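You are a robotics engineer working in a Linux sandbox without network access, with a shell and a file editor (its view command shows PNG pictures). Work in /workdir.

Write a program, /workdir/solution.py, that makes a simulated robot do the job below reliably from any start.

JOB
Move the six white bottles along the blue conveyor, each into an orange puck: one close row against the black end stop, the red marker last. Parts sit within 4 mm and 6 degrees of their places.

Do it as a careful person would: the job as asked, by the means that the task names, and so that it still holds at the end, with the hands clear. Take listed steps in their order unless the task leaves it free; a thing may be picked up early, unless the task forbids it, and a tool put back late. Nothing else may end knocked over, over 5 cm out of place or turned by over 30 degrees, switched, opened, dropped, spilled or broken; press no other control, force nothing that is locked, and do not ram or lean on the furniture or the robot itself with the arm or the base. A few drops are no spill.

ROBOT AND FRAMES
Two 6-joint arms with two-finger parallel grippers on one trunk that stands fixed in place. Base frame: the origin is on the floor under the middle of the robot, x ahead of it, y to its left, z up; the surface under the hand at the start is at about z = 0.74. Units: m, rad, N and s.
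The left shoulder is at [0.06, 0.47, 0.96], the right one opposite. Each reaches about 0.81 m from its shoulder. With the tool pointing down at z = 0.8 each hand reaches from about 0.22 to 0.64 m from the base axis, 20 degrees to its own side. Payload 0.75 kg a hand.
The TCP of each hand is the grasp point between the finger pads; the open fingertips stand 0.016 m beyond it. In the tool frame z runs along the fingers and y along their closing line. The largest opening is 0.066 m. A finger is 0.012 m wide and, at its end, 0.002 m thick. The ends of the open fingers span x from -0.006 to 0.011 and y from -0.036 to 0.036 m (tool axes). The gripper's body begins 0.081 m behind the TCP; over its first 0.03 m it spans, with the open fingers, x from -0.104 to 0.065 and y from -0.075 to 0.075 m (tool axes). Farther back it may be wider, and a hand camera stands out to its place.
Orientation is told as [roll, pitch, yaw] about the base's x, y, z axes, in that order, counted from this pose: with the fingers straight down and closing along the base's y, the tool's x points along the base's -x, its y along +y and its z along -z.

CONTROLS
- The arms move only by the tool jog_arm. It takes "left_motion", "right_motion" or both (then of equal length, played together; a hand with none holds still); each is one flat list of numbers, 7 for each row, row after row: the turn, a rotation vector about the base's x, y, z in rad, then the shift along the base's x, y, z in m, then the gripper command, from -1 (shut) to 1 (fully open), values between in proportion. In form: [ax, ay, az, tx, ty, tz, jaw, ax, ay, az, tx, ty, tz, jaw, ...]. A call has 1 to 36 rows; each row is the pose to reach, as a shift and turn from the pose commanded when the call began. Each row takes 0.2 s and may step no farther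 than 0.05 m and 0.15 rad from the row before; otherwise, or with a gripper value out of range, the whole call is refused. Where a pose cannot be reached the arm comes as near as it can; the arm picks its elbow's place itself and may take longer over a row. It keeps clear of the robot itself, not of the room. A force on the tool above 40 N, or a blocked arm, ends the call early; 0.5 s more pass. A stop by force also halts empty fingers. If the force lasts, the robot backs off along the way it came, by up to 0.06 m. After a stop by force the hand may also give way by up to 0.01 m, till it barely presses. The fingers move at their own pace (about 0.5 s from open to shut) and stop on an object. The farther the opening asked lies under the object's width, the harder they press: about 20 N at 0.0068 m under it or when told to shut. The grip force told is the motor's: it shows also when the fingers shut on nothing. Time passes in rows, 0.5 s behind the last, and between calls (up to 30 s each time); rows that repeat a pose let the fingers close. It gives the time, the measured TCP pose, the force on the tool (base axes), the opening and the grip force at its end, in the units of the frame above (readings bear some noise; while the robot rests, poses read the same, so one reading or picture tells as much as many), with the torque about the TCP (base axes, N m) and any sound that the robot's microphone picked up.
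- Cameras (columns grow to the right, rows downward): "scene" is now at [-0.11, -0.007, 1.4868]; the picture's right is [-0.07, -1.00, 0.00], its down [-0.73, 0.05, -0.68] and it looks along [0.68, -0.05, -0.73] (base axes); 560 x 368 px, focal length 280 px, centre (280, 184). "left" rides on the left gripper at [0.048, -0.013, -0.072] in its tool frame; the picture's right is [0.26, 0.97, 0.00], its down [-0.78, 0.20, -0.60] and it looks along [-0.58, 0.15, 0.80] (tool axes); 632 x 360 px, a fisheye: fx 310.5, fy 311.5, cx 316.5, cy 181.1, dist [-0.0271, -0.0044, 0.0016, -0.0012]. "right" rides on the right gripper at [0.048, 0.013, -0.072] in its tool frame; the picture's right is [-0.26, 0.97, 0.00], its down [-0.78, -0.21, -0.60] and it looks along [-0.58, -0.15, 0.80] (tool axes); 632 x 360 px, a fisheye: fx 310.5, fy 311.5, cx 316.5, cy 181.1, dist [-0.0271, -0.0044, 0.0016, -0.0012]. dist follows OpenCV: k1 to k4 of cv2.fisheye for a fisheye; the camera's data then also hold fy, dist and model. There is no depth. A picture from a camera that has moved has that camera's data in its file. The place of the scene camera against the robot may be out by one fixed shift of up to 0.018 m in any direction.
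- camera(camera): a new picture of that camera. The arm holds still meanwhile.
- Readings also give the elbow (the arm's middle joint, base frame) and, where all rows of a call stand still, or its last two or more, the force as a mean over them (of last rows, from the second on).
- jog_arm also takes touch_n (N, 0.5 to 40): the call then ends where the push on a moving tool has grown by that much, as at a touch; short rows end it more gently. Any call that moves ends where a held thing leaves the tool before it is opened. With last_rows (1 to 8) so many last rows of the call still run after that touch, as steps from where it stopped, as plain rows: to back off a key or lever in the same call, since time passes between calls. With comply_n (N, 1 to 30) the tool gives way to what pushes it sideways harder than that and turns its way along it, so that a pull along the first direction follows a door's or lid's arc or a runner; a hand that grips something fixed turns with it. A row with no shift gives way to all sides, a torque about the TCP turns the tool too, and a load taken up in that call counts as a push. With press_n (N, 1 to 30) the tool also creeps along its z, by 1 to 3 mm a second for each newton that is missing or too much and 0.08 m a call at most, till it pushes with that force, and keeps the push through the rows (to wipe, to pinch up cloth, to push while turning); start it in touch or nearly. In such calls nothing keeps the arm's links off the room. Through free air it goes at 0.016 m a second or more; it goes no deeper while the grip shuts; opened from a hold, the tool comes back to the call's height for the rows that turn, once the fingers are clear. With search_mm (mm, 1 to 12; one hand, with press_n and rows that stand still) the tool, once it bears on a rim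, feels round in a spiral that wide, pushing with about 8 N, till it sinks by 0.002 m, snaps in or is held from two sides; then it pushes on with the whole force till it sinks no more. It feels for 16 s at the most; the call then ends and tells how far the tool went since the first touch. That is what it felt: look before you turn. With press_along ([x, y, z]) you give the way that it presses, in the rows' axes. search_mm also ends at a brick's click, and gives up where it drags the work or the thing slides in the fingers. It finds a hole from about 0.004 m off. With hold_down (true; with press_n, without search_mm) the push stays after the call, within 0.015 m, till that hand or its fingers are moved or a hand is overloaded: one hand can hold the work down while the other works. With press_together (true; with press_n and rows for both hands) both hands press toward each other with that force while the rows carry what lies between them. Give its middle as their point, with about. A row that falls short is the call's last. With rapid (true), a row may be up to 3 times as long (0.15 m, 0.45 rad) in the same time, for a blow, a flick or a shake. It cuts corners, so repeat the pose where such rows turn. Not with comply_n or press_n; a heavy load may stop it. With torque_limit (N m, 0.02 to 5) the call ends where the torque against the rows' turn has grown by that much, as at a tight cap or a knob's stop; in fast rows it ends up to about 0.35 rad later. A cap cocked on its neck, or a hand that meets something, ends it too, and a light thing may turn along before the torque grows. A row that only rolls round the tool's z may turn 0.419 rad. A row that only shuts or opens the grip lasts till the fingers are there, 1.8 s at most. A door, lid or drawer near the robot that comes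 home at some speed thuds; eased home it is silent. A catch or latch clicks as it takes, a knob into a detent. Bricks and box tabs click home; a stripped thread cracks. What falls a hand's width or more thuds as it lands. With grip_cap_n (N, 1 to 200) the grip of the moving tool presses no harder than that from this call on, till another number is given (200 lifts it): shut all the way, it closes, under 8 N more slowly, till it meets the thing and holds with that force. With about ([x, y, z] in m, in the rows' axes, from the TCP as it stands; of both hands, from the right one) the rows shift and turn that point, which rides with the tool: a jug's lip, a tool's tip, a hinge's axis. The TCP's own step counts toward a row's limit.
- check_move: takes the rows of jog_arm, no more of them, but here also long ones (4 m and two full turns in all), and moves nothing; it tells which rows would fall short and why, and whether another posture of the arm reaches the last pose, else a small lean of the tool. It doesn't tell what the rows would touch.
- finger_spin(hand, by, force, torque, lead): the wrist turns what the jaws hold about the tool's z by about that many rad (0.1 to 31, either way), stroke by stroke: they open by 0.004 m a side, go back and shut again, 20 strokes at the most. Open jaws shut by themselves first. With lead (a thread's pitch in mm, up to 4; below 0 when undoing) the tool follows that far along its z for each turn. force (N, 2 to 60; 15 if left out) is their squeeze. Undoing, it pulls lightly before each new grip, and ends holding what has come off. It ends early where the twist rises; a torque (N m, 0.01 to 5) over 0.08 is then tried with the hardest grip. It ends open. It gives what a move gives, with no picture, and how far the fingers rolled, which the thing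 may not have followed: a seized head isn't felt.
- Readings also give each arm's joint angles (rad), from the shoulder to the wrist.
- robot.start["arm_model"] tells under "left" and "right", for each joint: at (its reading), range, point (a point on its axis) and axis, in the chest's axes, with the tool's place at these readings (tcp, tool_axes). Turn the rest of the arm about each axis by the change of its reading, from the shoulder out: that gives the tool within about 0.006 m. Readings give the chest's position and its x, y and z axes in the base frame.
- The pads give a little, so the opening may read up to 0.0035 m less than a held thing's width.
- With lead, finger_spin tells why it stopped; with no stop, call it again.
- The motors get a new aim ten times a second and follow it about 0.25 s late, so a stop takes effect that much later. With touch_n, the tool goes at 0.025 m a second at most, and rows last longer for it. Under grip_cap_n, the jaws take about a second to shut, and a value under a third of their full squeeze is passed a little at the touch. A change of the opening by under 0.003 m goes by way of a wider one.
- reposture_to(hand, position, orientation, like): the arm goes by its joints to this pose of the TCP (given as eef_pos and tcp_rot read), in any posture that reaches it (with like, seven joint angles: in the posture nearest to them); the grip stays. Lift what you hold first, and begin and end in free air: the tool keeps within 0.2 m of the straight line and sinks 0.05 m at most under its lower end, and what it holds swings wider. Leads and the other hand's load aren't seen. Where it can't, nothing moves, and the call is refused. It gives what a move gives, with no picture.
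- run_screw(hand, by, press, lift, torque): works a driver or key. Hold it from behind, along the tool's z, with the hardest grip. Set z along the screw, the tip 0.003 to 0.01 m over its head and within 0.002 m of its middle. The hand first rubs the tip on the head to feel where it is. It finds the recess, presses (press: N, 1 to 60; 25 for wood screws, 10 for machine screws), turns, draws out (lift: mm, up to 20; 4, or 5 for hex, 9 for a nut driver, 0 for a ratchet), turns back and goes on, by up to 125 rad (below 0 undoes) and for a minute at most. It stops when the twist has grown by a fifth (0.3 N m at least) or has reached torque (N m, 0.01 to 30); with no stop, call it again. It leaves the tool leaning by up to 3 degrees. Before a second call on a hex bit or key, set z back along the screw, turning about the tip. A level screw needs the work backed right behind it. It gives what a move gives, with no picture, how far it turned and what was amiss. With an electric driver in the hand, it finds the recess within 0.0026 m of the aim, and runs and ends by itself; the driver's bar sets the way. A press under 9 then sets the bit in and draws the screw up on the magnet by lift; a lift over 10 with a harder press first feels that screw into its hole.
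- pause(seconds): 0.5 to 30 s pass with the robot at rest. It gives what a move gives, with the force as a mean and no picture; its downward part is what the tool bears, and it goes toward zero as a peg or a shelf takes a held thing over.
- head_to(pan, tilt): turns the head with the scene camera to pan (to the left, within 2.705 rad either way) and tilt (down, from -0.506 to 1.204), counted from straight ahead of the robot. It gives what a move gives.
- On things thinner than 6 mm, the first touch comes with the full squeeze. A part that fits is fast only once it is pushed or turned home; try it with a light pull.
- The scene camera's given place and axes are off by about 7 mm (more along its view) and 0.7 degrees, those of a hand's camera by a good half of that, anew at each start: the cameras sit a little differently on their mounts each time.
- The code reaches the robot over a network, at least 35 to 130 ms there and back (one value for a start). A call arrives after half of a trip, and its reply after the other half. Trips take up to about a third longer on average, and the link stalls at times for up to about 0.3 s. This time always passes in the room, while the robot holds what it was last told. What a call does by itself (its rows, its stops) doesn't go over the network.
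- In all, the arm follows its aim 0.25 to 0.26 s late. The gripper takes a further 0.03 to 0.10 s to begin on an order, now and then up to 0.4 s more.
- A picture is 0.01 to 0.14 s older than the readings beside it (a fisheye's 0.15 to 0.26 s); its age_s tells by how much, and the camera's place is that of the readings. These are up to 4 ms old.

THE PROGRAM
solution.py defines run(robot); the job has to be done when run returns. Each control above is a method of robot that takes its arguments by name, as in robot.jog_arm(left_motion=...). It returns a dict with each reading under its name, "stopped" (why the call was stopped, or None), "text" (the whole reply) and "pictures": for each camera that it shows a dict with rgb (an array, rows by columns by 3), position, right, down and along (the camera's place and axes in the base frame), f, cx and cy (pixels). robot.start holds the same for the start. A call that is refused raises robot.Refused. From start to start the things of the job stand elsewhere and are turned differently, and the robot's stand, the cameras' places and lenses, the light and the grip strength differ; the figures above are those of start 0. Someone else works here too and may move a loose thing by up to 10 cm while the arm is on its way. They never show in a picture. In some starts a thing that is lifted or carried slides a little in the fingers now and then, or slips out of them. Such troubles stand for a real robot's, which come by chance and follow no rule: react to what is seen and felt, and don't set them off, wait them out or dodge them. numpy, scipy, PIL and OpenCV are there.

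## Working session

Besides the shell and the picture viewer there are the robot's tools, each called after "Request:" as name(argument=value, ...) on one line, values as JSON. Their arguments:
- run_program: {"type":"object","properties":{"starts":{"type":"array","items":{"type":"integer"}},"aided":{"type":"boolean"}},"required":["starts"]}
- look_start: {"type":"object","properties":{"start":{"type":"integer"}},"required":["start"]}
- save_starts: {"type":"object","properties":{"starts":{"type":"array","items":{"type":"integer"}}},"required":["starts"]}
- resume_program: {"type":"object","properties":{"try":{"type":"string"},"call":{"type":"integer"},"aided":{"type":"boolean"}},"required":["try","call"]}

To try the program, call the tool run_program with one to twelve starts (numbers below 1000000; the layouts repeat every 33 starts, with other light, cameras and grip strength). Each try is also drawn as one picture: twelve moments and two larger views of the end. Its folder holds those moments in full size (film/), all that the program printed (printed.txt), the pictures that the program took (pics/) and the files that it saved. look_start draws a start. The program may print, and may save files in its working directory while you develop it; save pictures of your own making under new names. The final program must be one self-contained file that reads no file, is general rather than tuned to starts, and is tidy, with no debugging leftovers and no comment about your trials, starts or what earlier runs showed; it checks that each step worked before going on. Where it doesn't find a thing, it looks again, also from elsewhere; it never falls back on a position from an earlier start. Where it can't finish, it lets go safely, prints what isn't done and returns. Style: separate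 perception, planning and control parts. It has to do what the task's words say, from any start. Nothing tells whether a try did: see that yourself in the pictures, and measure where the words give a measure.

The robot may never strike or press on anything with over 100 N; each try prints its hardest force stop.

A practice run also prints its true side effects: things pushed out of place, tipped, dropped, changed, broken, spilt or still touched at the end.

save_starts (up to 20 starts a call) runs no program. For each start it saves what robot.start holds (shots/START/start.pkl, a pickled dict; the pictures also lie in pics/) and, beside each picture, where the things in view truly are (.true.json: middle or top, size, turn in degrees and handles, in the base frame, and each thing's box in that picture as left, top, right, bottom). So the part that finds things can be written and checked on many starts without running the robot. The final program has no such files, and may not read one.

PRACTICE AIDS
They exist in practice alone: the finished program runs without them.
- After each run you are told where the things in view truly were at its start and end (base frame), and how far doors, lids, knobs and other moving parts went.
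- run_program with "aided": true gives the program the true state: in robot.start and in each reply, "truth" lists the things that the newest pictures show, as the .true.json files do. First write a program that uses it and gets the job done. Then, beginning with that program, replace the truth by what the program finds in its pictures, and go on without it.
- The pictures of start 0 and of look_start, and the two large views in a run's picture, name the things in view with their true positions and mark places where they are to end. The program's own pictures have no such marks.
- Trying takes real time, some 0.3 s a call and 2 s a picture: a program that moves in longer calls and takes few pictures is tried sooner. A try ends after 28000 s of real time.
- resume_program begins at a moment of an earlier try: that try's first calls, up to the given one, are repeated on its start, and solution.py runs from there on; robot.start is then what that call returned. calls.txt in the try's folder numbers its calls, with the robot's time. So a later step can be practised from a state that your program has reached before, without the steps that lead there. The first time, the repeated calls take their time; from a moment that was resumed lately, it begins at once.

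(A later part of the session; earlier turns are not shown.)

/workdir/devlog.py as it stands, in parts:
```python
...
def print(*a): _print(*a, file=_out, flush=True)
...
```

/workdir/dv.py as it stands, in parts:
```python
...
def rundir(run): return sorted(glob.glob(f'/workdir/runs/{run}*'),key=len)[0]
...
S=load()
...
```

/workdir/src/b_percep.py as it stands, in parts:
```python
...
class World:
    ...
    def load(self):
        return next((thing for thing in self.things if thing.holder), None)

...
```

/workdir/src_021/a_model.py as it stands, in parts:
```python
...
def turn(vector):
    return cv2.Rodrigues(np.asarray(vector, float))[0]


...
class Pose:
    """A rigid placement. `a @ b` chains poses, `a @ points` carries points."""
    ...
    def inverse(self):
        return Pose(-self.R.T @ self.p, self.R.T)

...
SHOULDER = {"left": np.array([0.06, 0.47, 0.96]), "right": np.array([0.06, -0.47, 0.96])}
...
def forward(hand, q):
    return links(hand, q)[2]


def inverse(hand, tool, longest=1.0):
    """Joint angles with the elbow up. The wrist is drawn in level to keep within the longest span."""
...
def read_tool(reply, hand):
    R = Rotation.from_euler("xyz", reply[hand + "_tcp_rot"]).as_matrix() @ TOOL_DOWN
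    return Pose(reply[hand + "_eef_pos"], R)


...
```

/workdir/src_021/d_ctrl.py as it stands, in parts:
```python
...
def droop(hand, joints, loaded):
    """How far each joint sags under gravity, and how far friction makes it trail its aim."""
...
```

Request:
run_program(starts=[33,34,35,36,37,38,39,40,41,42,43,44], aided=true)

```text
start 33: the program ran to its end; ended at 558 s after 295 calls; force stops 0; side effects: none; picture: runs/021_start33/film.png
truly, at the start (base frame, m): orange puck middle [0.384, -0.291, 0.754], turned 86.0 degrees; white bottle middle [0.567, 0.035, 0.85], turned -62.0 degrees; orange puck middle [0.442, -0.155, 0.754], turned 56.0 degrees; white bottle middle [0.564, 0.087, 0.85], turned -53.0 degrees; orange puck middle [0.349, -0.218, 0.754], turned -86.0 degrees; white bottle middle [0.566, 0.139, 0.85], turned -60.0 degrees; orange puck middle [0.316, -0.14, 0.754], turned 158.0 degrees; white bottle middle [0.564, 0.191, 0.85], turned -112.0 degrees; orange puck middle [0.314, -0.059, 0.754], turned -169.0 degrees; white bottle middle [0.565, 0.243, 0.85], turned -90.0 degrees; orange puck middle [0.425, -0.007, 0.754], turned -33.0 degrees; white bottle middle [0.567, 0.295, 0.85], turned -61.0 degrees; red lot marker middle [0.328, 0.102, 0.788], turned 108.0 degrees
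truly, at the end (base frame, m): orange puck middle [0.566, -0.465, 0.816], turned 129.0 degrees; white bottle middle [0.566, -0.465, 0.856], turned -125.0 degrees; orange puck middle [0.564, -0.262, 0.816], turned 69.0 degrees; white bottle middle [0.565, -0.414, 0.856], turned -96.0 degrees; orange puck middle [0.566, -0.414, 0.816], turned -71.0 degrees; white bottle middle [0.566, -0.365, 0.856], turned -124.0 degrees; orange puck middle [0.566, -0.364, 0.816], turned 157.0 degrees; white bottle middle [0.565, -0.314, 0.856], turned -166.0 degrees; orange puck middle [0.566, -0.313, 0.816], turned 128.0 degrees; white bottle middle [0.565, -0.263, 0.856], turned -136.0 degrees; orange puck middle [0.564, -0.212, 0.816], turned -130.0 degrees; white bottle middle [0.564, -0.213, 0.856], turned -110.0 degrees; red lot marker middle [0.565, -0.162, 0.85], turned 44.0 degrees
done

start 34: the program ran to its end; ended at 613 s after 306 calls; force stops 0; side effects: none; picture: runs/021_start34/film.png
truly, at the start (base frame, m): orange puck middle [0.406, -0.251, 0.754], turned -39.0 degrees; white bottle middle [0.617, 0.185, 0.85], turned -62.0 degrees; orange puck middle [0.426, -0.167, 0.754], turned -19.0 degrees; white bottle middle [0.614, 0.237, 0.85], turned -53.0 degrees; orange puck middle [0.445, -0.036, 0.754], turned -7.0 degrees; white bottle middle [0.616, 0.289, 0.85], turned -60.0 degrees; orange puck middle [0.534, 0.03, 0.754], turned 135.0 degrees; white bottle middle [0.614, 0.341, 0.85], turned -112.0 degrees; orange puck middle [0.486, 0.13, 0.754], turned 41.0 degrees; white bottle middle [0.615, 0.393, 0.85], turned -90.0 degrees; orange puck middle [0.386, 0.091, 0.754], turned -94.0 degrees; white bottle middle [0.617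, 0.445, 0.85], turned -61.0 degrees; red lot marker middle [0.409, 0.254, 0.788], turned 175.0 degrees
truly, at the end (base frame, m): orange puck middle [0.615, -0.315, 0.816], turned 9.0 degrees; white bottle middle [0.614, -0.316, 0.856], turned -103.0 degrees; orange puck middle [0.614, -0.266, 0.816], turned -91.0 degrees; white bottle middle [0.614, -0.266, 0.856], turned -114.0 degrees; orange puck middle [0.615, -0.214, 0.816], turned -69.0 degrees; white bottle middle [0.615, -0.214, 0.856], turned -121.0 degrees; orange puck middle [0.615, -0.115, 0.816], turned 132.0 degrees; white bottle middle [0.615, -0.165, 0.856], turned 155.0 degrees; orange puck middle [0.614, -0.065, 0.816], turned 13.0 degrees; white bottle middle [0.614, -0.115, 0.856], turned -170.0 degrees; orange puck middle [0.615, -0.164, 0.816], turned -162.0 degrees; white bottle middle [0.614, -0.066, 0.856], turned -101.0 degrees; red lot marker middle [0.617, -0.016, 0.85], turned -163.0 degrees
done

start 35: the program ran to its end; ended at 567 s after 297 calls; force stops 0; side effects: none; picture: runs/021_start35/film.png
truly, at the start (base frame, m): orange puck middle [0.362, -0.166, 0.754], turned 90.0 degrees; white bottle middle [0.567, 0.135, 0.85], turned -62.0 degrees; orange puck middle [0.46, -0.232, 0.754], turned -97.0 degrees; white bottle middle [0.564, 0.187, 0.85], turned -53.0 degrees; orange puck middle [0.488, -0.094, 0.754], turned -100.0 degrees; white bottle middle [0.566, 0.239, 0.85], turned -60.0 degrees; orange puck middle [0.39, -0.081, 0.754], turned -156.0 degrees; white bottle middle [0.564, 0.291, 0.85], turned -112.0 degrees; orange puck middle [0.31, 0.022, 0.754], turned 9.0 degrees; white bottle middle [0.565, 0.343, 0.85], turned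 -90.0 degrees; orange puck middle [0.451, 0.08, 0.754], turned -60.0 degrees; white bottle middle [0.567, 0.395, 0.85], turned -61.0 degrees; red lot marker middle [0.463, 0.175, 0.788], turned -6.0 degrees
truly, at the end (base frame, m): orange puck middle [0.567, -0.364, 0.816], turned 119.0 degrees; white bottle middle [0.566, -0.365, 0.856], turned -126.0 degrees; orange puck middle [0.564, -0.314, 0.816], turned -71.0 degrees; white bottle middle [0.565, -0.315, 0.856], turned -94.0 degrees; orange puck middle [0.565, -0.163, 0.816], turned -137.0 degrees; white bottle middle [0.565, -0.265, 0.856], turned -101.0 degrees; orange puck middle [0.565, -0.264, 0.816], turned -153.0 degrees; white bottle middle [0.565, -0.214, 0.856], turned -156.0 degrees; orange puck middle [0.565, -0.214, 0.816], turned 11.0 degrees; white bottle middle [0.565, -0.164, 0.856], turned -153.0 degrees; orange puck middle [0.565, -0.113, 0.816], turned -113.0 degrees; white bottle middle [0.565, -0.114, 0.856], turned -113.0 degrees; red lot marker middle [0.567, -0.063, 0.85], turned -78.0 degrees
done

start 36: the program ran to its end; ended at 619 s after 327 calls; force stops 0; side effects: none; picture: runs/021_start36/film.png
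truly, at the start (base frame, m): orange puck middle [0.456, -0.248, 0.754], turned 26.0 degrees; white bottle middle [0.617, 0.185, 0.85], turned -62.0 degrees; orange puck middle [0.542, -0.11, 0.754], turned -5.0 degrees; white bottle middle [0.614, 0.237, 0.85], turned -53.0 degrees; orange puck middle [0.481, -0.007, 0.754], turned 1.0 degrees; white bottle middle [0.616, 0.289, 0.85], turned -60.0 degrees; orange puck middle [0.36, 0.04, 0.754], turned -4.0 degrees; white bottle middle [0.614, 0.341, 0.85], turned -112.0 degrees; orange puck middle [0.489, 0.112, 0.754], turned -36.0 degrees; white bottle middle [0.615, 0.393, 0.85], turned -90.0 degrees; orange puck middle [0.393, 0.213, 0.754], turned 169.0 degrees; white bottle middle [0.617, 0.445, 0.85], turned -61.0 degrees; red lot marker middle [0.495, 0.305, 0.788], turned -36.0 degrees
truly, at the end (base frame, m): orange puck middle [0.615, -0.315, 0.816], turned 72.0 degrees; white bottle middle [0.615, -0.315, 0.856], turned -112.0 degrees; orange puck middle [0.615, -0.213, 0.816], turned -57.0 degrees; white bottle middle [0.615, -0.263, 0.856], turned -146.0 degrees; orange puck middle [0.615, -0.163, 0.816], turned -98.0 degrees; white bottle middle [0.615, -0.213, 0.856], turned -130.0 degrees; orange puck middle [0.614, -0.263, 0.816], turned -23.0 degrees; white bottle middle [0.616, -0.164, 0.856], turned -165.0 degrees; orange puck middle [0.614, -0.114, 0.816], turned -70.0 degrees; white bottle middle [0.613, -0.115, 0.856], turned 176.0 degrees; orange puck middle [0.615, -0.064, 0.816], turned 152.0 degrees; white bottle middle [0.615, -0.064, 0.856], turned -102.0 degrees; red lot marker middle [0.617, -0.015, 0.85], turned -77.0 degrees
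done

start 37: the program ran to its end; ended at 554 s after 298 calls; force stops 0; side effects: none; picture: runs/021_start37/film.png
truly, at the start (base frame, m): orange puck middle [0.367, -0.386, 0.754], turned 75.0 degrees; white bottle middle [0.562, 0.016, 0.85], turned -1.0 degrees; orange puck middle [0.462, -0.28, 0.754], turned -120.0 degrees; white bottle middle [0.564, 0.087, 0.85], turned -53.0 degrees; orange puck middle [0.442, -0.154, 0.754], turned 65.0 degrees; white bottle middle [0.566, 0.139, 0.85], turned -60.0 degrees; orange puck middle [0.328, -0.141, 0.754], turned -111.0 degrees; white bottle middle [0.564, 0.191, 0.85], turned -112.0 degrees; orange puck middle [0.339, -0.008, 0.754], turned -95.0 degrees; white bottle middle [0.565, 0.243, 0.85], turned -90.0 degrees; orange puck middle [0.495, -0.06, 0.754], turned 150.0 degrees; white bottle middle [0.567, 0.295, 0.85], turned -61.0 degrees; red lot marker middle [0.431, 0.067, 0.788], turned -144.0 degrees
truly, at the end (base frame, m): orange puck middle [0.565, -0.465, 0.816], turned 113.0 degrees; white bottle middle [0.565, -0.466, 0.856], turned -77.0 degrees; orange puck middle [0.566, -0.364, 0.816], turned -84.0 degrees; white bottle middle [0.565, -0.415, 0.856], turned -122.0 degrees; orange puck middle [0.565, -0.315, 0.816], turned 96.0 degrees; white bottle middle [0.566, -0.365, 0.856], turned -129.0 degrees; orange puck middle [0.566, -0.415, 0.816], turned -115.0 degrees; white bottle middle [0.565, -0.315, 0.856], turned -174.0 degrees; orange puck middle [0.566, -0.264, 0.816], turned -101.0 degrees; white bottle middle [0.565, -0.264, 0.856], turned -151.0 degrees; orange puck middle [0.566, -0.214, 0.816], turned 103.0 degrees; white bottle middle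 [0.566, -0.214, 0.856], turned -122.0 degrees; red lot marker middle [0.565, -0.165, 0.85], turned 162.0 degrees
done

start 38: the program ran to its end; ended at 791 s after 476 calls; force stops 0; side effects: none; picture: runs/021_start38/film.png
truly, at the start (base frame, m): orange puck middle [0.328, -0.246, 0.754], turned 24.0 degrees; white bottle middle [0.567, 0.135, 0.85], turned -62.0 degrees; orange puck middle [0.493, -0.184, 0.754], turned -81.0 degrees; white bottle middle [0.564, 0.187, 0.85], turned -53.0 degrees; orange puck middle [0.341, 0.045, 0.754], turned -147.0 degrees; white bottle middle [0.566, 0.239, 0.85], turned -60.0 degrees; orange puck middle [0.415, -0.08, 0.754], turned -114.0 degrees; white bottle middle [0.564, 0.291, 0.85], turned -112.0 degrees; orange puck middle [0.497, 0.041, 0.754], turned -73.0 degrees; white bottle middle [0.565, 0.343, 0.85], turned -90.0 degrees; orange puck middle [0.419, 0.178, 0.754], turned 20.0 degrees; white bottle middle [0.567, 0.395, 0.85], turned -61.0 degrees; red lot marker middle [0.451, 0.257, 0.788], turned -172.0 degrees
truly, at the end (base frame, m): orange puck middle [0.566, -0.366, 0.816], turned 56.0 degrees; white bottle middle [0.566, -0.365, 0.856], turned -113.0 degrees; orange puck middle [0.564, -0.314, 0.816], turned -118.0 degrees; white bottle middle [0.564, -0.314, 0.856], turned -92.0 degrees; orange puck middle [0.565, -0.213, 0.816], turned 111.0 degrees; white bottle middle [0.565, -0.264, 0.856], turned -124.0 degrees; orange puck middle [0.565, -0.264, 0.816], turned -120.0 degrees; white bottle middle [0.565, -0.214, 0.856], turned -159.0 degrees; orange puck middle [0.566, -0.162, 0.816], turned -133.0 degrees; white bottle middle [0.566, -0.163, 0.856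], turned -156.0 degrees; orange puck middle [0.566, -0.113, 0.816], turned -15.0 degrees; white bottle middle [0.565, -0.112, 0.856], turned -105.0 degrees; red lot marker middle [0.566, -0.062, 0.85], turned 127.0 degrees
done

start 39: the program ran to its end; ended at 561 s after 303 calls; force stops 0; side effects: none; picture: runs/021_start39/film.png
truly, at the start (base frame, m): orange puck middle [0.478, -0.173, 0.754], turned -39.0 degrees; white bottle middle [0.617, 0.235, 0.85], turned -62.0 degrees; orange puck middle [0.543, -0.069, 0.754], turned 14.0 degrees; white bottle middle [0.614, 0.287, 0.85], turned -53.0 degrees; orange puck middle [0.454, 0.075, 0.754], turned 114.0 degrees; white bottle middle [0.616, 0.339, 0.85], turned -60.0 degrees; orange puck middle [0.541, 0.034, 0.754], turned 159.0 degrees; white bottle middle [0.614, 0.391, 0.85], turned -112.0 degrees; orange puck middle [0.453, 0.171, 0.754], turned 154.0 degrees; white bottle middle [0.615, 0.443, 0.85], turned -90.0 degrees; orange puck middle [0.526, 0.281, 0.754], turned 163.0 degrees; white bottle middle [0.617, 0.495, 0.85], turned -61.0 degrees; red lot marker middle [0.308, 0.184, 0.788], turned -34.0 degrees
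truly, at the end (base frame, m): orange puck middle [0.615, -0.264, 0.816], turned -3.0 degrees; white bottle middle [0.615, -0.264, 0.856], turned -103.0 degrees; orange puck middle [0.615, -0.214, 0.816], turned -31.0 degrees; white bottle middle [0.615, -0.215, 0.856], turned -104.0 degrees; orange puck middle [0.615, -0.164, 0.816], turned 110.0 degrees; white bottle middle [0.615, -0.164, 0.856], turned -122.0 degrees; orange puck middle [0.616, -0.114, 0.816], turned 148.0 degrees; white bottle middle [0.616, -0.114, 0.856], turned 156.0 degrees; orange puck middle [0.614, -0.064, 0.816], turned -170.0 degrees; white bottle middle [0.614, -0.065, 0.856], turned -170.0 degrees; orange puck middle [0.614, -0.015, 0.816], turned 114.0 degrees; white bottle middle [0.614, -0.015, 0.856], turned -73.0 degrees; red lot marker middle [0.616, 0.035, 0.85], turned -53.0 degrees
done

start 40: the program ran to its end; ended at 924 s after 597 calls; force stops 0; side effects: none; picture: runs/021_start40/film.png
truly, at the start (base frame, m): orange puck middle [0.386, -0.332, 0.754], turned 92.0 degrees; white bottle middle [0.567, 0.135, 0.85], turned -62.0 degrees; orange puck middle [0.458, -0.214, 0.754], turned 91.0 degrees; white bottle middle [0.564, 0.187, 0.85], turned -53.0 degrees; orange puck middle [0.289, -0.042, 0.754], turned 173.0 degrees; white bottle middle [0.566, 0.239, 0.85], turned -60.0 degrees; orange puck middle [0.49, -0.045, 0.754], turned 103.0 degrees; white bottle middle [0.564, 0.291, 0.85], turned -112.0 degrees; orange puck middle [0.442, 0.037, 0.754], turned 79.0 degrees; white bottle middle [0.565, 0.343, 0.85], turned -90.0 degrees; orange puck middle [0.425, 0.159, 0.754], turned -98.0 degrees; white bottle middle [0.567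, 0.395, 0.85], turned -61.0 degrees; red lot marker middle [0.44, 0.282, 0.788], turned -133.0 degrees
truly, at the end (base frame, m): orange puck middle [0.566, -0.366, 0.816], turned 145.0 degrees; white bottle middle [0.566, -0.366, 0.856], turned -116.0 degrees; orange puck middle [0.566, -0.316, 0.816], turned 127.0 degrees; white bottle middle [0.566, -0.316, 0.856], turned -118.0 degrees; orange puck middle [0.566, -0.267, 0.816], turned 165.0 degrees; white bottle middle [0.565, -0.267, 0.856], turned -127.0 degrees; orange puck middle [0.566, -0.215, 0.816], turned 52.0 degrees; white bottle middle [0.565, -0.216, 0.856], turned 156.0 degrees; orange puck middle [0.565, -0.166, 0.816], turned -11.0 degrees; white bottle middle [0.565, -0.166, 0.856], turned -154.0 degrees; orange puck middle [0.565, -0.116, 0.816], turned -123.0 degrees; white bottle middle [0.566, -0.117, 0.856], turned -116.0 degrees; red lot marker middle [0.567, -0.063, 0.85], turned 160.0 degrees
done

start 41: the program ran to its end; ended at 613 s after 319 calls; force stops 0; side effects: none; picture: runs/021_start41/film.png
truly, at the start (base frame, m): orange puck middle [0.474, -0.22, 0.754], turned -69.0 degrees; white bottle middle [0.617, 0.185, 0.85], turned -62.0 degrees; orange puck middle [0.334, -0.026, 0.754], turned -94.0 degrees; white bottle middle [0.614, 0.237, 0.85], turned -53.0 degrees; orange puck middle [0.425, -0.082, 0.754], turned 76.0 degrees; white bottle middle [0.616, 0.289, 0.85], turned -60.0 degrees; orange puck middle [0.484, 0.049, 0.754], turned 43.0 degrees; white bottle middle [0.614, 0.341, 0.85], turned -112.0 degrees; orange puck middle [0.402, 0.145, 0.754], turned 165.0 degrees; white bottle middle [0.615, 0.393, 0.85], turned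 -90.0 degrees; orange puck middle [0.428, 0.317, 0.754], turned -144.0 degrees; white bottle middle [0.623, 0.465, 0.85], turned -81.0 degrees; red lot marker middle [0.522, 0.192, 0.788], turned 36.0 degrees
truly, at the end (base frame, m): orange puck middle [0.615, -0.314, 0.816], turned -26.0 degrees; white bottle middle [0.615, -0.314, 0.856], turned -119.0 degrees; orange puck middle [0.614, -0.264, 0.816], turned 171.0 degrees; white bottle middle [0.615, -0.264, 0.856], turned -122.0 degrees; orange puck middle [0.614, -0.213, 0.816], turned 80.0 degrees; white bottle middle [0.614, -0.213, 0.856], turned -94.0 degrees; orange puck middle [0.614, -0.164, 0.816], turned -36.0 degrees; white bottle middle [0.614, -0.164, 0.856], turned -160.0 degrees; orange puck middle [0.614, -0.113, 0.816], turned 107.0 degrees; white bottle middle [0.614, -0.113, 0.856], turned -172.0 degrees; orange puck middle [0.614, -0.063, 0.816], turned -155.0 degrees; white bottle middle [0.614, -0.064, 0.856], turned -124.0 degrees; red lot marker middle [0.617, -0.014, 0.85], turned 56.0 degrees
done

start 42: the program ran to its end; ended at 580 s after 314 calls; force stops 0; side effects: none; picture: runs/021_start42/film.png
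truly, at the start (base frame, m): orange puck middle [0.395, -0.343, 0.754], turned 51.0 degrees; white bottle middle [0.557, 0.124, 0.85], turned 166.0 degrees; orange puck middle [0.368, -0.163, 0.754], turned -37.0 degrees; white bottle middle [0.564, 0.187, 0.85], turned -53.0 degrees; orange puck middle [0.486, -0.094, 0.754], turned 168.0 degrees; white bottle middle [0.566, 0.239, 0.85], turned -60.0 degrees; orange puck middle [0.347, -0.064, 0.754], turned -178.0 degrees; white bottle middle [0.564, 0.291, 0.85], turned -112.0 degrees; orange puck middle [0.461, 0.07, 0.754], turned 159.0 degrees; white bottle middle [0.565, 0.343, 0.85], turned -90.0 degrees; orange puck middle [0.355, 0.144, 0.754], turned -21.0 degrees; white bottle middle [0.567, 0.395, 0.85], turned -61.0 degrees; red lot marker middle [0.451, 0.248, 0.788], turned -30.0 degrees
truly, at the end (base frame, m): orange puck middle [0.565, -0.365, 0.816], turned 102.0 degrees; white bottle middle [0.566, -0.365, 0.856], turned 101.0 degrees; orange puck middle [0.564, -0.314, 0.816], turned -34.0 degrees; white bottle middle [0.565, -0.314, 0.856], turned -109.0 degrees; orange puck middle [0.565, -0.214, 0.816], turned 115.0 degrees; white bottle middle [0.566, -0.264, 0.856], turned -107.0 degrees; orange puck middle [0.566, -0.264, 0.816], turned 179.0 degrees; white bottle middle [0.564, -0.213, 0.856], turned -155.0 degrees; orange puck middle [0.566, -0.163, 0.816], turned 78.0 degrees; white bottle middle [0.565, -0.163, 0.856], turned -157.0 degrees; orange puck middle [0.565, -0.114, 0.816], turned -84.0 degrees; white bottle middle [0.566, -0.114, 0.856], turned -101.0 degrees; red lot marker middle [0.565, -0.064, 0.85], turned -100.0 degrees
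done

start 43: the program ran to its end; ended at 612 s after 339 calls; force stops 0; side effects: none; picture: runs/021_start43/film.png
truly, at the start (base frame, m): orange puck middle [0.427, -0.297, 0.754], turned 51.0 degrees; white bottle middle [0.559, 0.111, 0.85], turned 144.0 degrees; orange puck middle [0.385, -0.176, 0.754], turned -105.0 degrees; white bottle middle [0.564, 0.187, 0.85], turned -53.0 degrees; orange puck middle [0.458, -0.094, 0.754], turned -164.0 degrees; white bottle middle [0.566, 0.239, 0.85], turned -60.0 degrees; orange puck middle [0.504, 0.038, 0.754], turned 97.0 degrees; white bottle middle [0.564, 0.291, 0.85], turned -112.0 degrees; orange puck middle [0.4, 0.044, 0.754], turned 131.0 degrees; white bottle middle [0.565, 0.343, 0.85], turned -90.0 degrees; orange puck middle [0.474, 0.189, 0.754], turned -13.0 degrees; white bottle middle [0.567, 0.395, 0.85], turned -61.0 degrees; red lot marker middle [0.404, 0.295, 0.788], turned -22.0 degrees
truly, at the end (base frame, m): orange puck middle [0.565, -0.364, 0.816], turned 99.0 degrees; white bottle middle [0.565, -0.365, 0.856], turned 80.0 degrees; orange puck middle [0.565, -0.314, 0.816], turned -98.0 degrees; white bottle middle [0.566, -0.315, 0.856], turned -130.0 degrees; orange puck middle [0.564, -0.264, 0.816], turned -135.0 degrees; white bottle middle [0.564, -0.264, 0.856], turned -128.0 degrees; orange puck middle [0.564, -0.163, 0.816], turned 50.0 degrees; white bottle middle [0.566, -0.213, 0.856], turned -158.0 degrees; orange puck middle [0.566, -0.213, 0.816], turned 35.0 degrees; white bottle middle [0.565, -0.163, 0.856], turned -157.0 degrees; orange puck middle [0.566, -0.114, 0.816], turned -69.0 degrees; white bottle middle [0.565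, -0.113, 0.856], turned -105.0 degrees; red lot marker middle [0.565, -0.063, 0.85], turned -99.0 degrees
done

start 44: the program ran to its end; ended at 569 s after 311 calls; force stops 0; side effects: none; picture: runs/021_start44/film.png
truly, at the start (base frame, m): orange puck middle [0.431, -0.306, 0.754], turned -82.0 degrees; white bottle middle [0.567, 0.108, 0.85], turned -34.0 degrees; orange puck middle [0.331, -0.164, 0.754], turned 141.0 degrees; white bottle middle [0.564, 0.187, 0.85], turned -53.0 degrees; orange puck middle [0.434, -0.116, 0.754], turned -84.0 degrees; white bottle middle [0.566, 0.239, 0.85], turned -60.0 degrees; orange puck middle [0.319, -0.046, 0.754], turned 26.0 degrees; white bottle middle [0.564, 0.291, 0.85], turned -112.0 degrees; orange puck middle [0.368, 0.044, 0.754], turned 92.0 degrees; white bottle middle [0.565, 0.343, 0.85], turned -90.0 degrees; orange puck middle [0.281, 0.073, 0.754], turned -161.0 degrees; white bottle middle [0.567, 0.395, 0.85], turned -61.0 degrees; red lot marker middle [0.461, 0.214, 0.788], turned -84.0 degrees
truly, at the end (base frame, m): orange puck middle [0.564, -0.365, 0.816], turned -33.0 degrees; white bottle middle [0.564, -0.366, 0.856], turned -87.0 degrees; orange puck middle [0.565, -0.316, 0.816], turned 144.0 degrees; white bottle middle [0.566, -0.316, 0.856], turned -137.0 degrees; orange puck middle [0.566, -0.213, 0.816], turned -135.0 degrees; white bottle middle [0.566, -0.266, 0.856], turned -134.0 degrees; orange puck middle [0.565, -0.266, 0.816], turned 20.0 degrees; white bottle middle [0.565, -0.214, 0.856], turned -158.0 degrees; orange puck middle [0.565, -0.114, 0.816], turned 78.0 degrees; white bottle middle [0.565, -0.164, 0.856], turned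 -157.0 degrees; orange puck middle [0.565, -0.163, 0.816], turned 93.0 degrees; white bottle middle [0.566, -0.114, 0.856], turned -105.0 degrees; red lot marker middle [0.565, -0.064, 0.85], turned -143.0 degrees
done
```

```bash
cd /workdir && cat > summ.py <<'EOF'
import sys,glob,pickle,numpy as np
# end errors against the true stop and lane, from the logged truth
for d in sorted(glob.glob(f'/workdir/runs/{sys.argv[1]}_*'),key=lambda s:int(s.split('start')[1])):
    L=pickle.load(open(d+'/log.pkl','rb')); seen=[]
    ex=[(i,x) for i,(n,k,r) in enumerate(L) if isinstance(r,dict) for x in r if 'leant' in x or 'out of reach' in x]
    out=[l.strip()[:60].replace('Trouble: ','') for l in open(d+'/out.txt') if any(w in l for w in ('Trouble','SHIFT','RIGHTING','Error','Not done'))]
    print(d.split('_')[1],len(L),ex[:3],out[:14])
EOF
python3 summ.py 021
```

```text
start33 296 [] []
start34 307 [] ['bottle 6 sits badly in the fingers']
start35 298 [] []
start36 328 [] []
start37 299 [] ['puck 4 is not where it was']
start38 477 [] ['the left arm stopped in row 9 (left hand): the held', 'the fingers did not get round puck 6', "413 SHIFT marker ('right', 0.89)", "435 SHIFT bottle 4 ('right', 0.2)", "456 SHIFT bottle 4 ('right', 0.18)"]
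start39 304 [] []
start40 598 [] ['the left arm stopped in row 8 (left hand): the held', 'the place for bottle 4 has changed', 'marker does not go in', 'marker does not go in', "575 SHIFT marker ('right', 1.1)"]
start41 320 [] []
start42 315 [] ["294 SHIFT marker ('right', 0.6)"]
start43 340 [] ["318 SHIFT marker ('right', 0.93)"]
start44 312 [] []
```

```bash
cd /workdir && grep -B12 -A6 "sits badly" runs/021_start34/out.txt | cut -c1-190; echo ======; grep -A400 -m1 "stopped in row" runs/021_start40/out.txt | grep -vE "look|gripped" | cut -c1-190 | head -24;  echo ....; grep -B30 -A4 -m1 "marker does not go in" runs/021_start40/out.txt | cut -c1-190
```

```text
   245 look left ......C.....C [618.1, -339.0]
   placed true [458, 108, 788] t0 err [0.3, 3.2, 0.2] off [-1.7, 1.2, 0.0]
245 bottle 6 [458.3, 111.2, 740.0] -> ('right', [618.5, -33.1, 808.0], -61.2, 3.34, [46.0, 45.0], [18.0, 45.0])
   248 look right C.....C.....C [618.1, -339.0]
   settle [0.2, 0.6, 1.2] [0.2, 0.6, 1.2] 0 
   gripped 0.0269 30.4 true [459, 108, 788] t0 err [0.7, 1.9, 0.2]
   252 look right ........CC... [618.1, -339.0]
   held True shift [-76.5, 0.2, 31.1] turn [-0.0, -58.4, 0.0] lean 57.9 true [595, -33, 875] t25 err [54.2, 14.5, 21.4]
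   254 look right .C...C..CC... [618.1, -339.0]
   held True shift [53.6, 0.6, 2.3] turn [-0.2, 33.6, 0.0] lean 33.8 true [435, -155, 896] t40 err [6.2, -0.1, -2.7]
   256 look right .C.CCCCCCCCCC [618.1, -339.0]
   held True shift [0.0, 0.3, -0.0] turn [-0.1, -0.1, 0.0] lean 0.6 true [553, -84, 887] t7 err [6.4, 1.2, -0.2]
Trouble: bottle 6 sits badly in the fingers
   261 look right CC..C.C...C.C [618.1, -339.0]
   held True shift [0.2, 0.2, -0.2] turn [-0.1, 0.1, 0.0] lean 0.5 true [483, -88, 800] t7 err [5.4, 3.1, 0.1]
   guide [0.1, -1.4, -0.5] true [485, -89, 791] t6 err [5.1, 3.0, -0.3] [1.9, 1.0, 1.6]
   guide [-0.0, 1.4, 2.1] true [485, -88, 789] t6 err [5.2, 2.9, -0.2] [4.2, 6.4, 1.1]
   266 look right CC.CC.C...C.C [618.6, -338.8]
   placed true [476, -91, 788] t0 err [2.4, 1.9, 0.2] off [-11.6, -4.1, -0.0]
======
   STOPPED 65 stopped in row 8 (left hand): the held thing left the tool; the commanded pose is now the measured one
Trouble: the left arm stopped in row 8 (left hand): the held thing left the tool; the commanded pose is now the measured one
   LOCATE bottle 1  lean 0 70 72 true [564, 135, 850] t0 err [2.5, -0.2, 0.2]
76 bottle 1 [566.5, 134.8, 802.0] -> ('left', [355.0, -55.0, 740.0], -55.0, 1.11, [-43.0, 15.0], [-61.0, 15.0])
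   settle [0.6, -0.5, 0.4] [0.6, -0.5, 0.4] 0 
   held True shift [-0.0, 0.7, -0.5] turn [-0.3, -0.1, 0.1] lean 0.6 true [352, -56, 802] t0 err [4.5, -0.9, -1.5]
   guide [-0.1, 0.9, -0.7] true [351, -54, 792] t0 err [3.8, -0.1, -1.5] [0.0, -0.7, 2.3]
   guide [0.4, -0.5, -0.3] true [351, -54, 788] t0 err [4.3, -0.5, -1.6] [-0.1, -1.7, 2.9]
   placed true [351, -54, 788] t0 err [3.7, -0.2, 0.2] off [-0.3, 0.8, -0.0]
87 bottle 1 [354.7, -54.2, 740.0] -> ('right', [569.6, -364.9, 808.0], -367.8, 0.0, [55.0, -0.0], [12.0, -0.0])
   settle [-0.7, -0.9, 2.4] [-0.7, -0.9, 2.4] 0 
   held True shift [0.1, 0.4, 0.3] turn [-0.4, 0.2, -0.0] lean 0.5 true [566, -365, 885] t1 err [3.6, 0.2, 2.7]
   guide [1.6, -0.8, -0.7] true [568, -366, 880] t0 err [3.0, -0.1, 2.5] [12.5, 2.7, -0.8]
   settle [-1.6, 0.8, 0.7] [0.1, 1.2, 0.3] 2 true [566, -366, 880] t1 err [3.6, -0.5, 2.9]
   guide [8.4, 0.1, 16.2] true [572, -366, 878] t1 err [4.4, 0.6, 2.1] [3.3, 1.1, 18.1]
   held True shift [1.8, -0.9, 0.1] turn [0.5, 1.3, -0.0] lean 1.7 true [566, -365, 889] t2 err [3.2, -1.2, 2.2]
   guide [0.2, 0.9, -2.7] true [567, -364, 878] t1 err [2.9, -0.3, 2.5] [12.2, 3.8, -1.5]
   settle [-0.2, -0.9, 2.7] [-0.0, 1.0, 1.7] 2 true [567, -365, 879] t1 err [2.9, -0.9, 2.5]
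   guide [1.2, 0.4, 1.6] true [567, -364, 863] t1 err [3.6, -1.0, 2.5] [2.7, 0.6, 1.0]
   guide [0.5, 1.4, 0.3] true [567, -365, 856] t1 err [3.3, -0.5, 2.5] [11.0, 3.5, -0.7]
   held True shift [0.0, -0.2, -0.0] turn [0.1, -0.0, -0.0] lean 0.4 true [567, -365, 856] t1 err [3.6, -0.6, 2.6]
   settle [-0.9, -1.0, -1.4] [0.7, -0.2, -2.9] 1 true [566, -365, 857] t1 err [3.3, -1.1, 3.1]
   placed true [566, -366, 856] t0 err [3.8, -0.9, 0.2] off [0.5, -0.1, 0.0]
110 bottle 3 [567.0, 187.8, 802.0] -> ('left', [325.0, -10.0, 740.0], -10.0, 1.03, [-39.0, 5.0], [-61.0, 5.0])
....
   409 look right C...CC..C.C.C [569.3, -392.3]
   held True shift [-1.2, -0.1, 0.3] turn [0.0, -0.3, -0.0] lean 0.4 true [567, -61, 872] t1 err [2.7, 0.5, 0.7]
   guide [1.8, 1.0, -0.0] true [568, -61, 867] t1 err [2.0, 1.4, 1.0] [12.8, 13.8, -0.3]
   settle [-1.8, -1.0, 0.0] [-1.1, 0.5, -1.8] 3 true [567, -62, 869] t1 err [2.5, 1.2, 0.8]
   guide [3.6, 1.2, 7.8] true [570, -61, 862] t1 err [1.4, 1.4, 0.3] [11.4, 10.9, 1.0]
   416 look right C...CC..C.C.C [569.3, -392.3]
   held True shift [-0.3, -0.1, 0.3] turn [0.1, -0.2, -0.0] lean 0.7 true [568, -62, 875] t1 err [2.5, 0.8, -0.2]
   guide [1.8, 0.4, 4.6] true [568, -61, 872] t0 err [1.8, 0.8, 0.6] [11.1, 11.2, 0.0]
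   settle [-1.8, -0.4, -4.6] [-1.1, -0.8, -1.2] 3 true [567, -61, 869] t0 err [2.2, 1.0, 0.2]
   guide [2.7, 2.3, 8.9] true [568, -59, 863] t1 err [2.4, 0.2, 0.5] [0.6, 0.6, 1.3]
   423 look right C....C..C.C.C [569.3, -392.3]
   held True shift [-0.0, -0.2, 0.4] turn [0.1, -0.2, -0.1] lean 0.4 true [567, -60, 883] t0 err [3.2, 0.9, -0.3]
   guide [3.3, 3.3, 14.6] true [571, -59, 883] t1 err [1.7, 1.1, -0.4] [5.1, 5.4, 1.8]
   settle [-3.3, -3.3, -14.6] [-1.8, -1.4, -5.4] 4 true [569, -60, 874] t0 err [2.4, 0.6, -0.6]
   guide [3.8, 2.6, 7.0] true [571, -58, 862] t1 err [2.2, -0.3, -0.4] [-4.3, -3.6, 6.5]
   431 look right C...CC..C.C.C [569.3, -392.3]
   held True shift [-0.5, -0.0, 0.3] turn [0.1, -0.7, -0.0] lean 0.7 true [567, -60, 876] t0 err [3.0, 0.1, -0.6]
   guide [1.8, 1.2, 3.5] true [566, -60, 872] t0 err [1.9, 0.5, -0.6] [10.5, 10.6, -1.4]
   settle [-1.8, -1.2, -3.5] [-1.0, -0.5, -2.2] 3 true [565, -60, 870] t0 err [2.3, -0.1, 0.2]
   guide [2.4, 2.1, 10.3] true [566, -59, 865] t0 err [2.3, 0.2, -0.2] [1.8, 2.1, -0.6]
   438 look right C...CC..C.C.C [569.3, -392.3]
   held True shift [-0.0, -0.0, -0.5] turn [0.0, 0.1, -0.0] lean 0.5 true [566, -59, 875] t1 err [3.2, 0.9, 0.1]
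   guide [1.3, 1.0, 2.9] true [568, -58, 871] t0 err [1.4, 0.2, -0.1] [13.5, 11.9, -0.1]
   settle [-1.3, -1.0, -2.9] [-1.0, 0.3, -2.5] 3 true [567, -60, 870] t1 err [2.2, 1.2, 0.5]
   guide [3.7, 2.0, 10.5] true [570, -57, 865] t0 err [1.4, -0.1, 0.1] [8.1, 7.9, 0.7]
   445 look right C...CC..C.C.C [569.3, -392.3]
   held True shift [-0.0, -0.0, 0.4] turn [0.0, -0.2, -0.0] lean 0.4 true [568, -60, 881] t0 err [1.9, 0.6, -3.2]
   guide [1.4, 1.6, 4.2] true [569, -61, 876] t0 err [0.4, 0.3, -3.8] [12.0, 11.2, 0.2]
   settle [-1.4, -1.6, -4.2] [-0.0, -0.6, 1.1] 2 true [568, -62, 871] t1 err [0.3, 0.3, -4.1]
   guide [2.1, 1.9, 7.7] true [570, -61, 866] t0 err [-0.1, 0.3, -3.7] [8.8, 9.8, 0.2]
Trouble: marker does not go in
   454 look right C...C........ [569.4, -392.4]
   held True shift [0.1, -0.0, 0.8] turn [0.0, -0.4, -0.0] lean 0.7 true [476, -38, 801] t0 err [2.2, -0.1, -1.0]
   guide [0.5, -0.6, -3.0] true [474, -40, 788] t1 err [1.5, -0.1, -0.0] [-2.7, -3.2, 3.1]
   guide [1.6, 2.1, 1.7] true [475, -39, 789] t0 err [1.7, 0.5, -0.8] [6.5, 7.8, -4.1]
```

```bash
cd /workdir && grep -E "^[0-9]+ marker|SHIFT|ROW" runs/021_start40/out.txt | cut -c1-250; cat > tj.py <<'EOF'
from dv import *
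run,a,b=sys.argv[1],int(sys.argv[2]),int(sys.argv[3])
L=pickle.load(open(rundir(run)+'/log.pkl','rb'))
np.set_printoptions(precision=1)
aim={}
for i,(n,k,r) in enumerate(L[:b+1]):
    if not isinstance(r,dict): continue
    if n=='reposture_to':
        aim[k['hand']]=S.Pose(k['position'],S.Rotation.from_euler('xyz',k['orientation']).as_matrix()@S.TOOL_DOWN)
    if n=='jog_arm':
        hand='left' if 'left_motion' in k else 'right'; rows=np.array(k[hand+'_motion']).reshape(-1,7)
        p=aim[hand]; aim[hand]=S.Pose(p.p+rows[-1,3:6],S.turn(rows[-1,:3])@p.R)
        if i>=a:
            q=S.inverse(hand,S.read_tool(r,hand)); qa=S.inverse(hand,aim[hand]); sag,play=S.droop(hand,q,True)
            print(i,len(rows),'q',(q*1000).round().astype(int),'lead/play',((qa+sag-q)/play).round(1),'tcp',np.array(r[hand+'_eef_pos'])*1000,r[hand+'_wrist_force'])
EOF
python3 tj.py 021_start40 408 432
```

```text
390 marker [441.3, 283.5, 740.0] -> ('left', [400.0, 80.0, 740.0], 80.0, 1.48, [-26.0, -0.0], [-49.0, -0.0])
402 marker [399.6, 80.8, 740.0] -> ('right', [568.3, -60.9, 802.0], -64.4, 0.48, [58.0, 30.0], [9.0, 30.0])
459 marker [477.9, -38.4, 740.0] -> ('right', [568.2, -60.5, 802.0], -64.5, 0.71, [46.0, 30.0], [9.0, 30.0])
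517 marker [478.2, -38.4, 740.0] -> ('right', [568.2, -60.8, 802.0], -64.5, 0.96, [46.0, 30.0], [9.0, 30.0])
   ROW [[0.4, -0.3], [0.2, -1.0], [0.6, -1.3], [0.6, -0.2], [-0.7, -0.8], [0.0, -1.1], [1.5, 2.4]] [[0.9, -0.7], [0.8, -1.1], [0.3, -1.4], [0.6, -0.4], [-0.1, -1.2], [0.7, -1.7]]
575 SHIFT marker ('right', 1.1)
   ROW [[0.5, -0.5], [0.3, -1.1], [0.7, -1.4], [0.7, -0.2], [-0.6, -0.9], [0.1, -1.3], [1.5, 1.7]] [[0.9, -0.9], [0.8, -1.2], [0.4, -1.5], [0.6, -0.4], [-0.1, -1.2], [0.7, -1.8]]
408 21 q [ 793  944  631 -415 1183  666] lead/play [-1.   0.2  3.5 -3.1 -7.3  3.6] tcp [571.2 -57.3 917. ] [1.1, 1.5, 1.6]
410 3 q [ 793  942  652 -417 1158  664] lead/play [ 0.1 -1.7  4.1 -2.7 -6.2  5.9] tcp [571.7 -56.5 911.9] [12.8, 13.8, -0.3]
411 2 q [ 793  949  622 -407 1186  645] lead/play [ -0.   -0.4   3.8  -2.9 -11.8   4.3] tcp [570.9 -56.  916.4] [-12.9, -11.4, -1.8]
412 2 q [ 793  941  647 -418 1165  664] lead/play [  0.   -1.7   5.2  -2.6 -12.4   6.1] tcp [571.6 -56.9 913.9] [12.4, 12.4, -0.1]
413 2 q [ 792  944  642 -416 1172  655] lead/play [ 0.1 -0.1  0.7  2.1  0.2  2. ] tcp [571.4 -57.5 913.8] [-4.6, -5.2, -1.5]
414 7 q [ 793  938  683 -428 1127  683] lead/play [  0.1  -1.3   5.   -0.7 -10.7   5. ] tcp [572.6 -56.5 906.3] [11.4, 10.9, 1.0]
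415 2 q [ 793  946  620 -416 1190  656] lead/play [ 0.1 -2.   2.8  0.7 -8.3  3.5] tcp [571.8 -57.3 919.2] [-0.3, 0.6, -4.3]
417 3 q [ 793  941  638 -415 1174  666] lead/play [ -0.   -1.5   4.9  -0.2 -13.    4.6] tcp [571.3 -56.8 917. ] [11.1, 11.2, 0.0]
418 2 q [ 793  938  647 -415 1165  668] lead/play [ 0.  -1.4  3.8 -0.3 -7.   4.1] tcp [571.4 -56.5 915.9] [10.2, 11.8, 0.0]
419 2 q [ 793  938  648 -415 1165  668] lead/play [ 0.1 -1.5  4.5 -0.6 -9.   4.4] tcp [571.3 -56.5 915.9] [11.3, 11.2, -0.6]
420 2 q [ 793  936  659 -415 1158  672] lead/play [ 0.  -1.5  3.9 -1.7 -7.4  4. ] tcp [570.6 -56.6 913.6] [12.2, 12.2, -0.1]
421 6 q [ 793  933  686 -421 1125  684] lead/play [-0.1  0.1  3.7 -1.6 -6.7  3.8] tcp [571.4 -55.5 907.8] [0.6, 0.6, 1.3]
422 3 q [ 793  949  585 -406 1215  648] lead/play [ -0.1  -2.    6.3  -1.9 -20.5   4.6] tcp [571.5 -55.6 927.6] [-3.7, -4.4, -4.1]
424 4 q [ 790  944  600 -405 1191  651] lead/play [ -1.2  -1.    6.4  -2.6 -15.    5.7] tcp [573.7 -54.9 927.4] [5.1, 5.4, 1.8]
425 3 q [ 791  945  618 -409 1178  656] lead/play [-0.2 -0.1  4.3 -0.2 -7.2  4.5] tcp [573.5 -55.5 921.3] [1.6, 2.3, 2.1]
426 2 q [ 790  944  627 -409 1174  658] lead/play [-0.1 -1.2  4.6  0.2 -9.1  4.7] tcp [573.1 -56.1 919. ] [1.4, 1.4, -0.8]
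427 2 q [ 790  944  626 -408 1176  657] lead/play [ -0.   -1.3   5.4  -0.8 -12.5   5.3] tcp [572.9 -56.3 919. ] [8.0, 8.6, 0.8]
428 2 q [ 790  944  629 -408 1173  657] lead/play [ -0.1  -1.4   5.5  -1.9 -12.2   5.4] tcp [572.7 -56.  918.3] [9.1, 10.2, 1.5]
429 8 q [ 790  951  655 -415 1136  668] lead/play [-0.1  0.7  4.6 -0.5 -5.9  5.2] tcp [574.1 -54.7 906.5] [-4.3, -3.6, 6.5]
430 3 q [ 792  952  603 -403 1201  650] lead/play [ 0.9 -2.   3.2 -0.6 -8.8  4. ] tcp [571.2 -55.9 920.4] [0.1, 0.7, -4.8]
432 3 q [ 792  943  632 -400 1182  656] lead/play [-0.2 -1.3  3.6  1.7 -6.1  4.3] tcp [569.7 -56.1 916. ] [10.5, 10.6, -1.4]
```

```bash
cd /workdir && cat > t28.py <<'EOF'
from dv import *
def series(run,want='right'):
    L=pickle.load(open(rundir(run)+'/log.pkl','rb')); aim={}; out=[]
    for i,(n,k,r) in enumerate(L):
        if not isinstance(r,dict): continue
        if n=='reposture_to':
            aim[k['hand']]=S.Pose(k['position'],S.Rotation.from_euler('xyz',k['orientation']).as_matrix()@S.TOOL_DOWN)
        if n=='jog_arm':
            hand='left' if 'left_motion' in k else 'right'; rows=np.array(k[hand+'_motion']).reshape(-1,7)
            p=aim[hand]; aim[hand]=S.Pose(p.p+rows[-1,3:6],S.turn(rows[-1,:3])@p.R)
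            if hand!=want: continue
            q=S.inverse(hand,S.read_tool(r,hand)); qa=S.inverse(hand,aim[hand]); sag,play=S.droop(hand,q,rows[-1,6]<-0.9)
            lead=qa+sag-q
            span=lambda q:np.linalg.norm(S.forward(hand,q)@(-S.WRIST_TO_TCP*S.UP)-S.SHOULDER[hand])
            out.append((i,q[2],qa[2],span(qa),lead[4],lead[2],np.cos(q[3]),len(rows)))
    return np.array(out)
for run in sys.argv[1:]:
    a=series(run); a=a[a[:,6]>0.7]
    print(run)
    for lo,hi in ((0.4,0.6),(0.6,0.7),(0.7,0.8),(0.8,0.9),(0.9,1.1),(1.1,1.4),(1.4,2.2)):
        s=''
        for t0,t1 in ((0,100),(100,200),(200,300),(300,400),(400,700)):
            m=a[(a[:,2]>lo)&(a[:,2]<=hi)&(a[:,0]>t0)&(a[:,0]<=t1)]
            s+=' | %3d %5.1f %5.1f'%(len(m),np.median(m[:,4])*1e3,np.median(m[:,5])*1e3) if len(m) else ' |                '
        print(lo,hi,s)
EOF
python3 t28.py 021_start40 021_start33 021_start38 021_start36 021_start42
```

```text
021_start40
0.4 0.6  |                 |   2 -20.1  40.5 |  31 -25.5  46.1 |   1 -14.0  28.6 |  15 -21.4  34.6
0.6 0.7  |                 |   6 -15.3  29.3 |  18 -19.4  40.1 |   9 -12.8  18.4 |  88 -17.8  36.8
0.7 0.8  |                 |   4 -19.7  31.9 |   7 -14.1  28.5 |  11 -12.8  25.7 |  18 -15.1  30.9
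0.8 0.9  |   1  -3.1   0.5 |   9 -18.2  20.8 |   6 -12.8  17.8 |  11  -8.8  16.8 |   3  -0.9  19.6
0.9 1.1  |  18  -2.2  -0.2 |  31  -7.4  18.7 |                 |   8 -16.7  21.9 |   8  -4.8  10.9
1.1 1.4  |  19  -1.0   2.5 |   6 -11.2  17.5 |                 |                 |  16  -6.4  15.0
1.4 2.2  |  10  -1.9   6.8 |   2   2.4   9.7 |   2   2.4  10.6 |   7  -6.6  11.8 |   5   0.7  16.7
021_start33
0.4 0.6  |                 |                 |                 |                 |                
0.6 0.7  |                 |                 |   1  -6.0   3.4 |                 |                
0.7 0.8  |   1   6.7 -18.3 |                 |                 |                 |                
0.8 0.9  |                 |  12  -1.7  -1.0 |   6  -4.6   3.9 |                 |                
0.9 1.1  |   1  -5.4  15.1 |  13  -3.7   2.3 |  35  -0.7   0.9 |                 |                
1.1 1.4  |  34  -2.1   1.6 |  15  -1.5   6.5 |   6   1.8   3.9 |                 |                
1.4 2.2  |  14  -0.4   6.0 |  19  -2.0  -0.4 |   3  -2.1  11.7 |                 |                
021_start38
0.4 0.6  |                 |                 |   6 -32.7  57.0 |   9 -21.3  31.2 |   5  -6.7  17.4
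0.6 0.7  |                 |   3 -15.8  21.6 |  13 -27.6  46.7 |  10 -18.1  31.5 |  16 -20.4  43.4
0.7 0.8  |                 |   9 -14.4  33.3 |  11 -19.5  30.8 |  14 -17.0  29.4 |   6 -13.4  16.2
0.8 0.9  |   1  -0.8 -15.8 |   6 -18.7  41.3 |  23 -10.6  28.8 |   5 -18.1  30.0 |   8 -19.4  34.9
0.9 1.1  |  18  -0.5   0.5 |  26  -3.5  13.6 |                 |  14 -17.6  27.8 |   8 -10.9  24.0
1.1 1.4  |  20  -0.9   2.2 |   6 -14.5  23.8 |   6  -6.7  18.4 |   1 -12.3  31.6 |   4  -3.9  11.7
1.4 2.2  |  12  -1.0   4.6 |   3   1.1  11.4 |   3   2.2  14.5 |   2   1.1  11.8 |   1   6.3   8.0
021_start36
0.4 0.6  |   3  11.9 -26.1 |   1   5.5  -8.9 |   1  -5.8   2.7 |                 |                
0.6 0.7  |   7   6.4  -8.3 |  10   2.4  -1.5 |   6  -8.0  11.8 |                 |                
0.7 0.8  |  20  -0.8  -3.4 |  12  -2.7   5.7 |  16  -2.3   2.7 |   1   1.9  -9.4 |                
0.8 0.9  |  10  -7.0   6.5 |  12  -2.5  -0.0 |   5  -0.5   1.7 |   1   1.4  -6.5 |                
0.9 1.1  |   1   5.3 -16.4 |   4  -2.6  -1.8 |  11  -2.2  -6.2 |   2   2.4   4.6 |                
1.1 1.4  |   3   1.3  -4.8 |   5  -1.7  -1.6 |   3   1.6  -4.2 |                 |                
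1.4 2.2  |   9  -2.6   6.8 |   4   1.4   7.7 |   4   2.4   7.8 |   1  -1.4  14.4 |                
021_start42
0.4 0.6  |                 |                 |   3   1.5 -12.4 |   1  -1.3   9.3 |                
0.6 0.7  |                 |                 |   8  -0.7   2.7 |   4  -4.9  10.6 |                
0.7 0.8  |                 |   4   3.9 -10.5 |   6   2.9   0.1 |                 |                
0.8 0.9  |   1  -2.5  -0.8 |   7  -1.0   5.2 |   5   1.9   6.8 |                 |                
0.9 1.1  |  16   0.3  -1.6 |  43   1.1   0.4 |  17  -0.2  -0.5 |   1  -6.9  17.3 |                
1.1 1.4  |  21  -2.1   0.8 |   2  -6.2  -2.6 |   1  -8.0  17.8 |   1   1.4  10.2 |                
1.4 2.2  |  11   0.6   4.9 |   3   3.1   4.6 |   3   1.5   9.9 |   1  -0.4  12.0 |                
```

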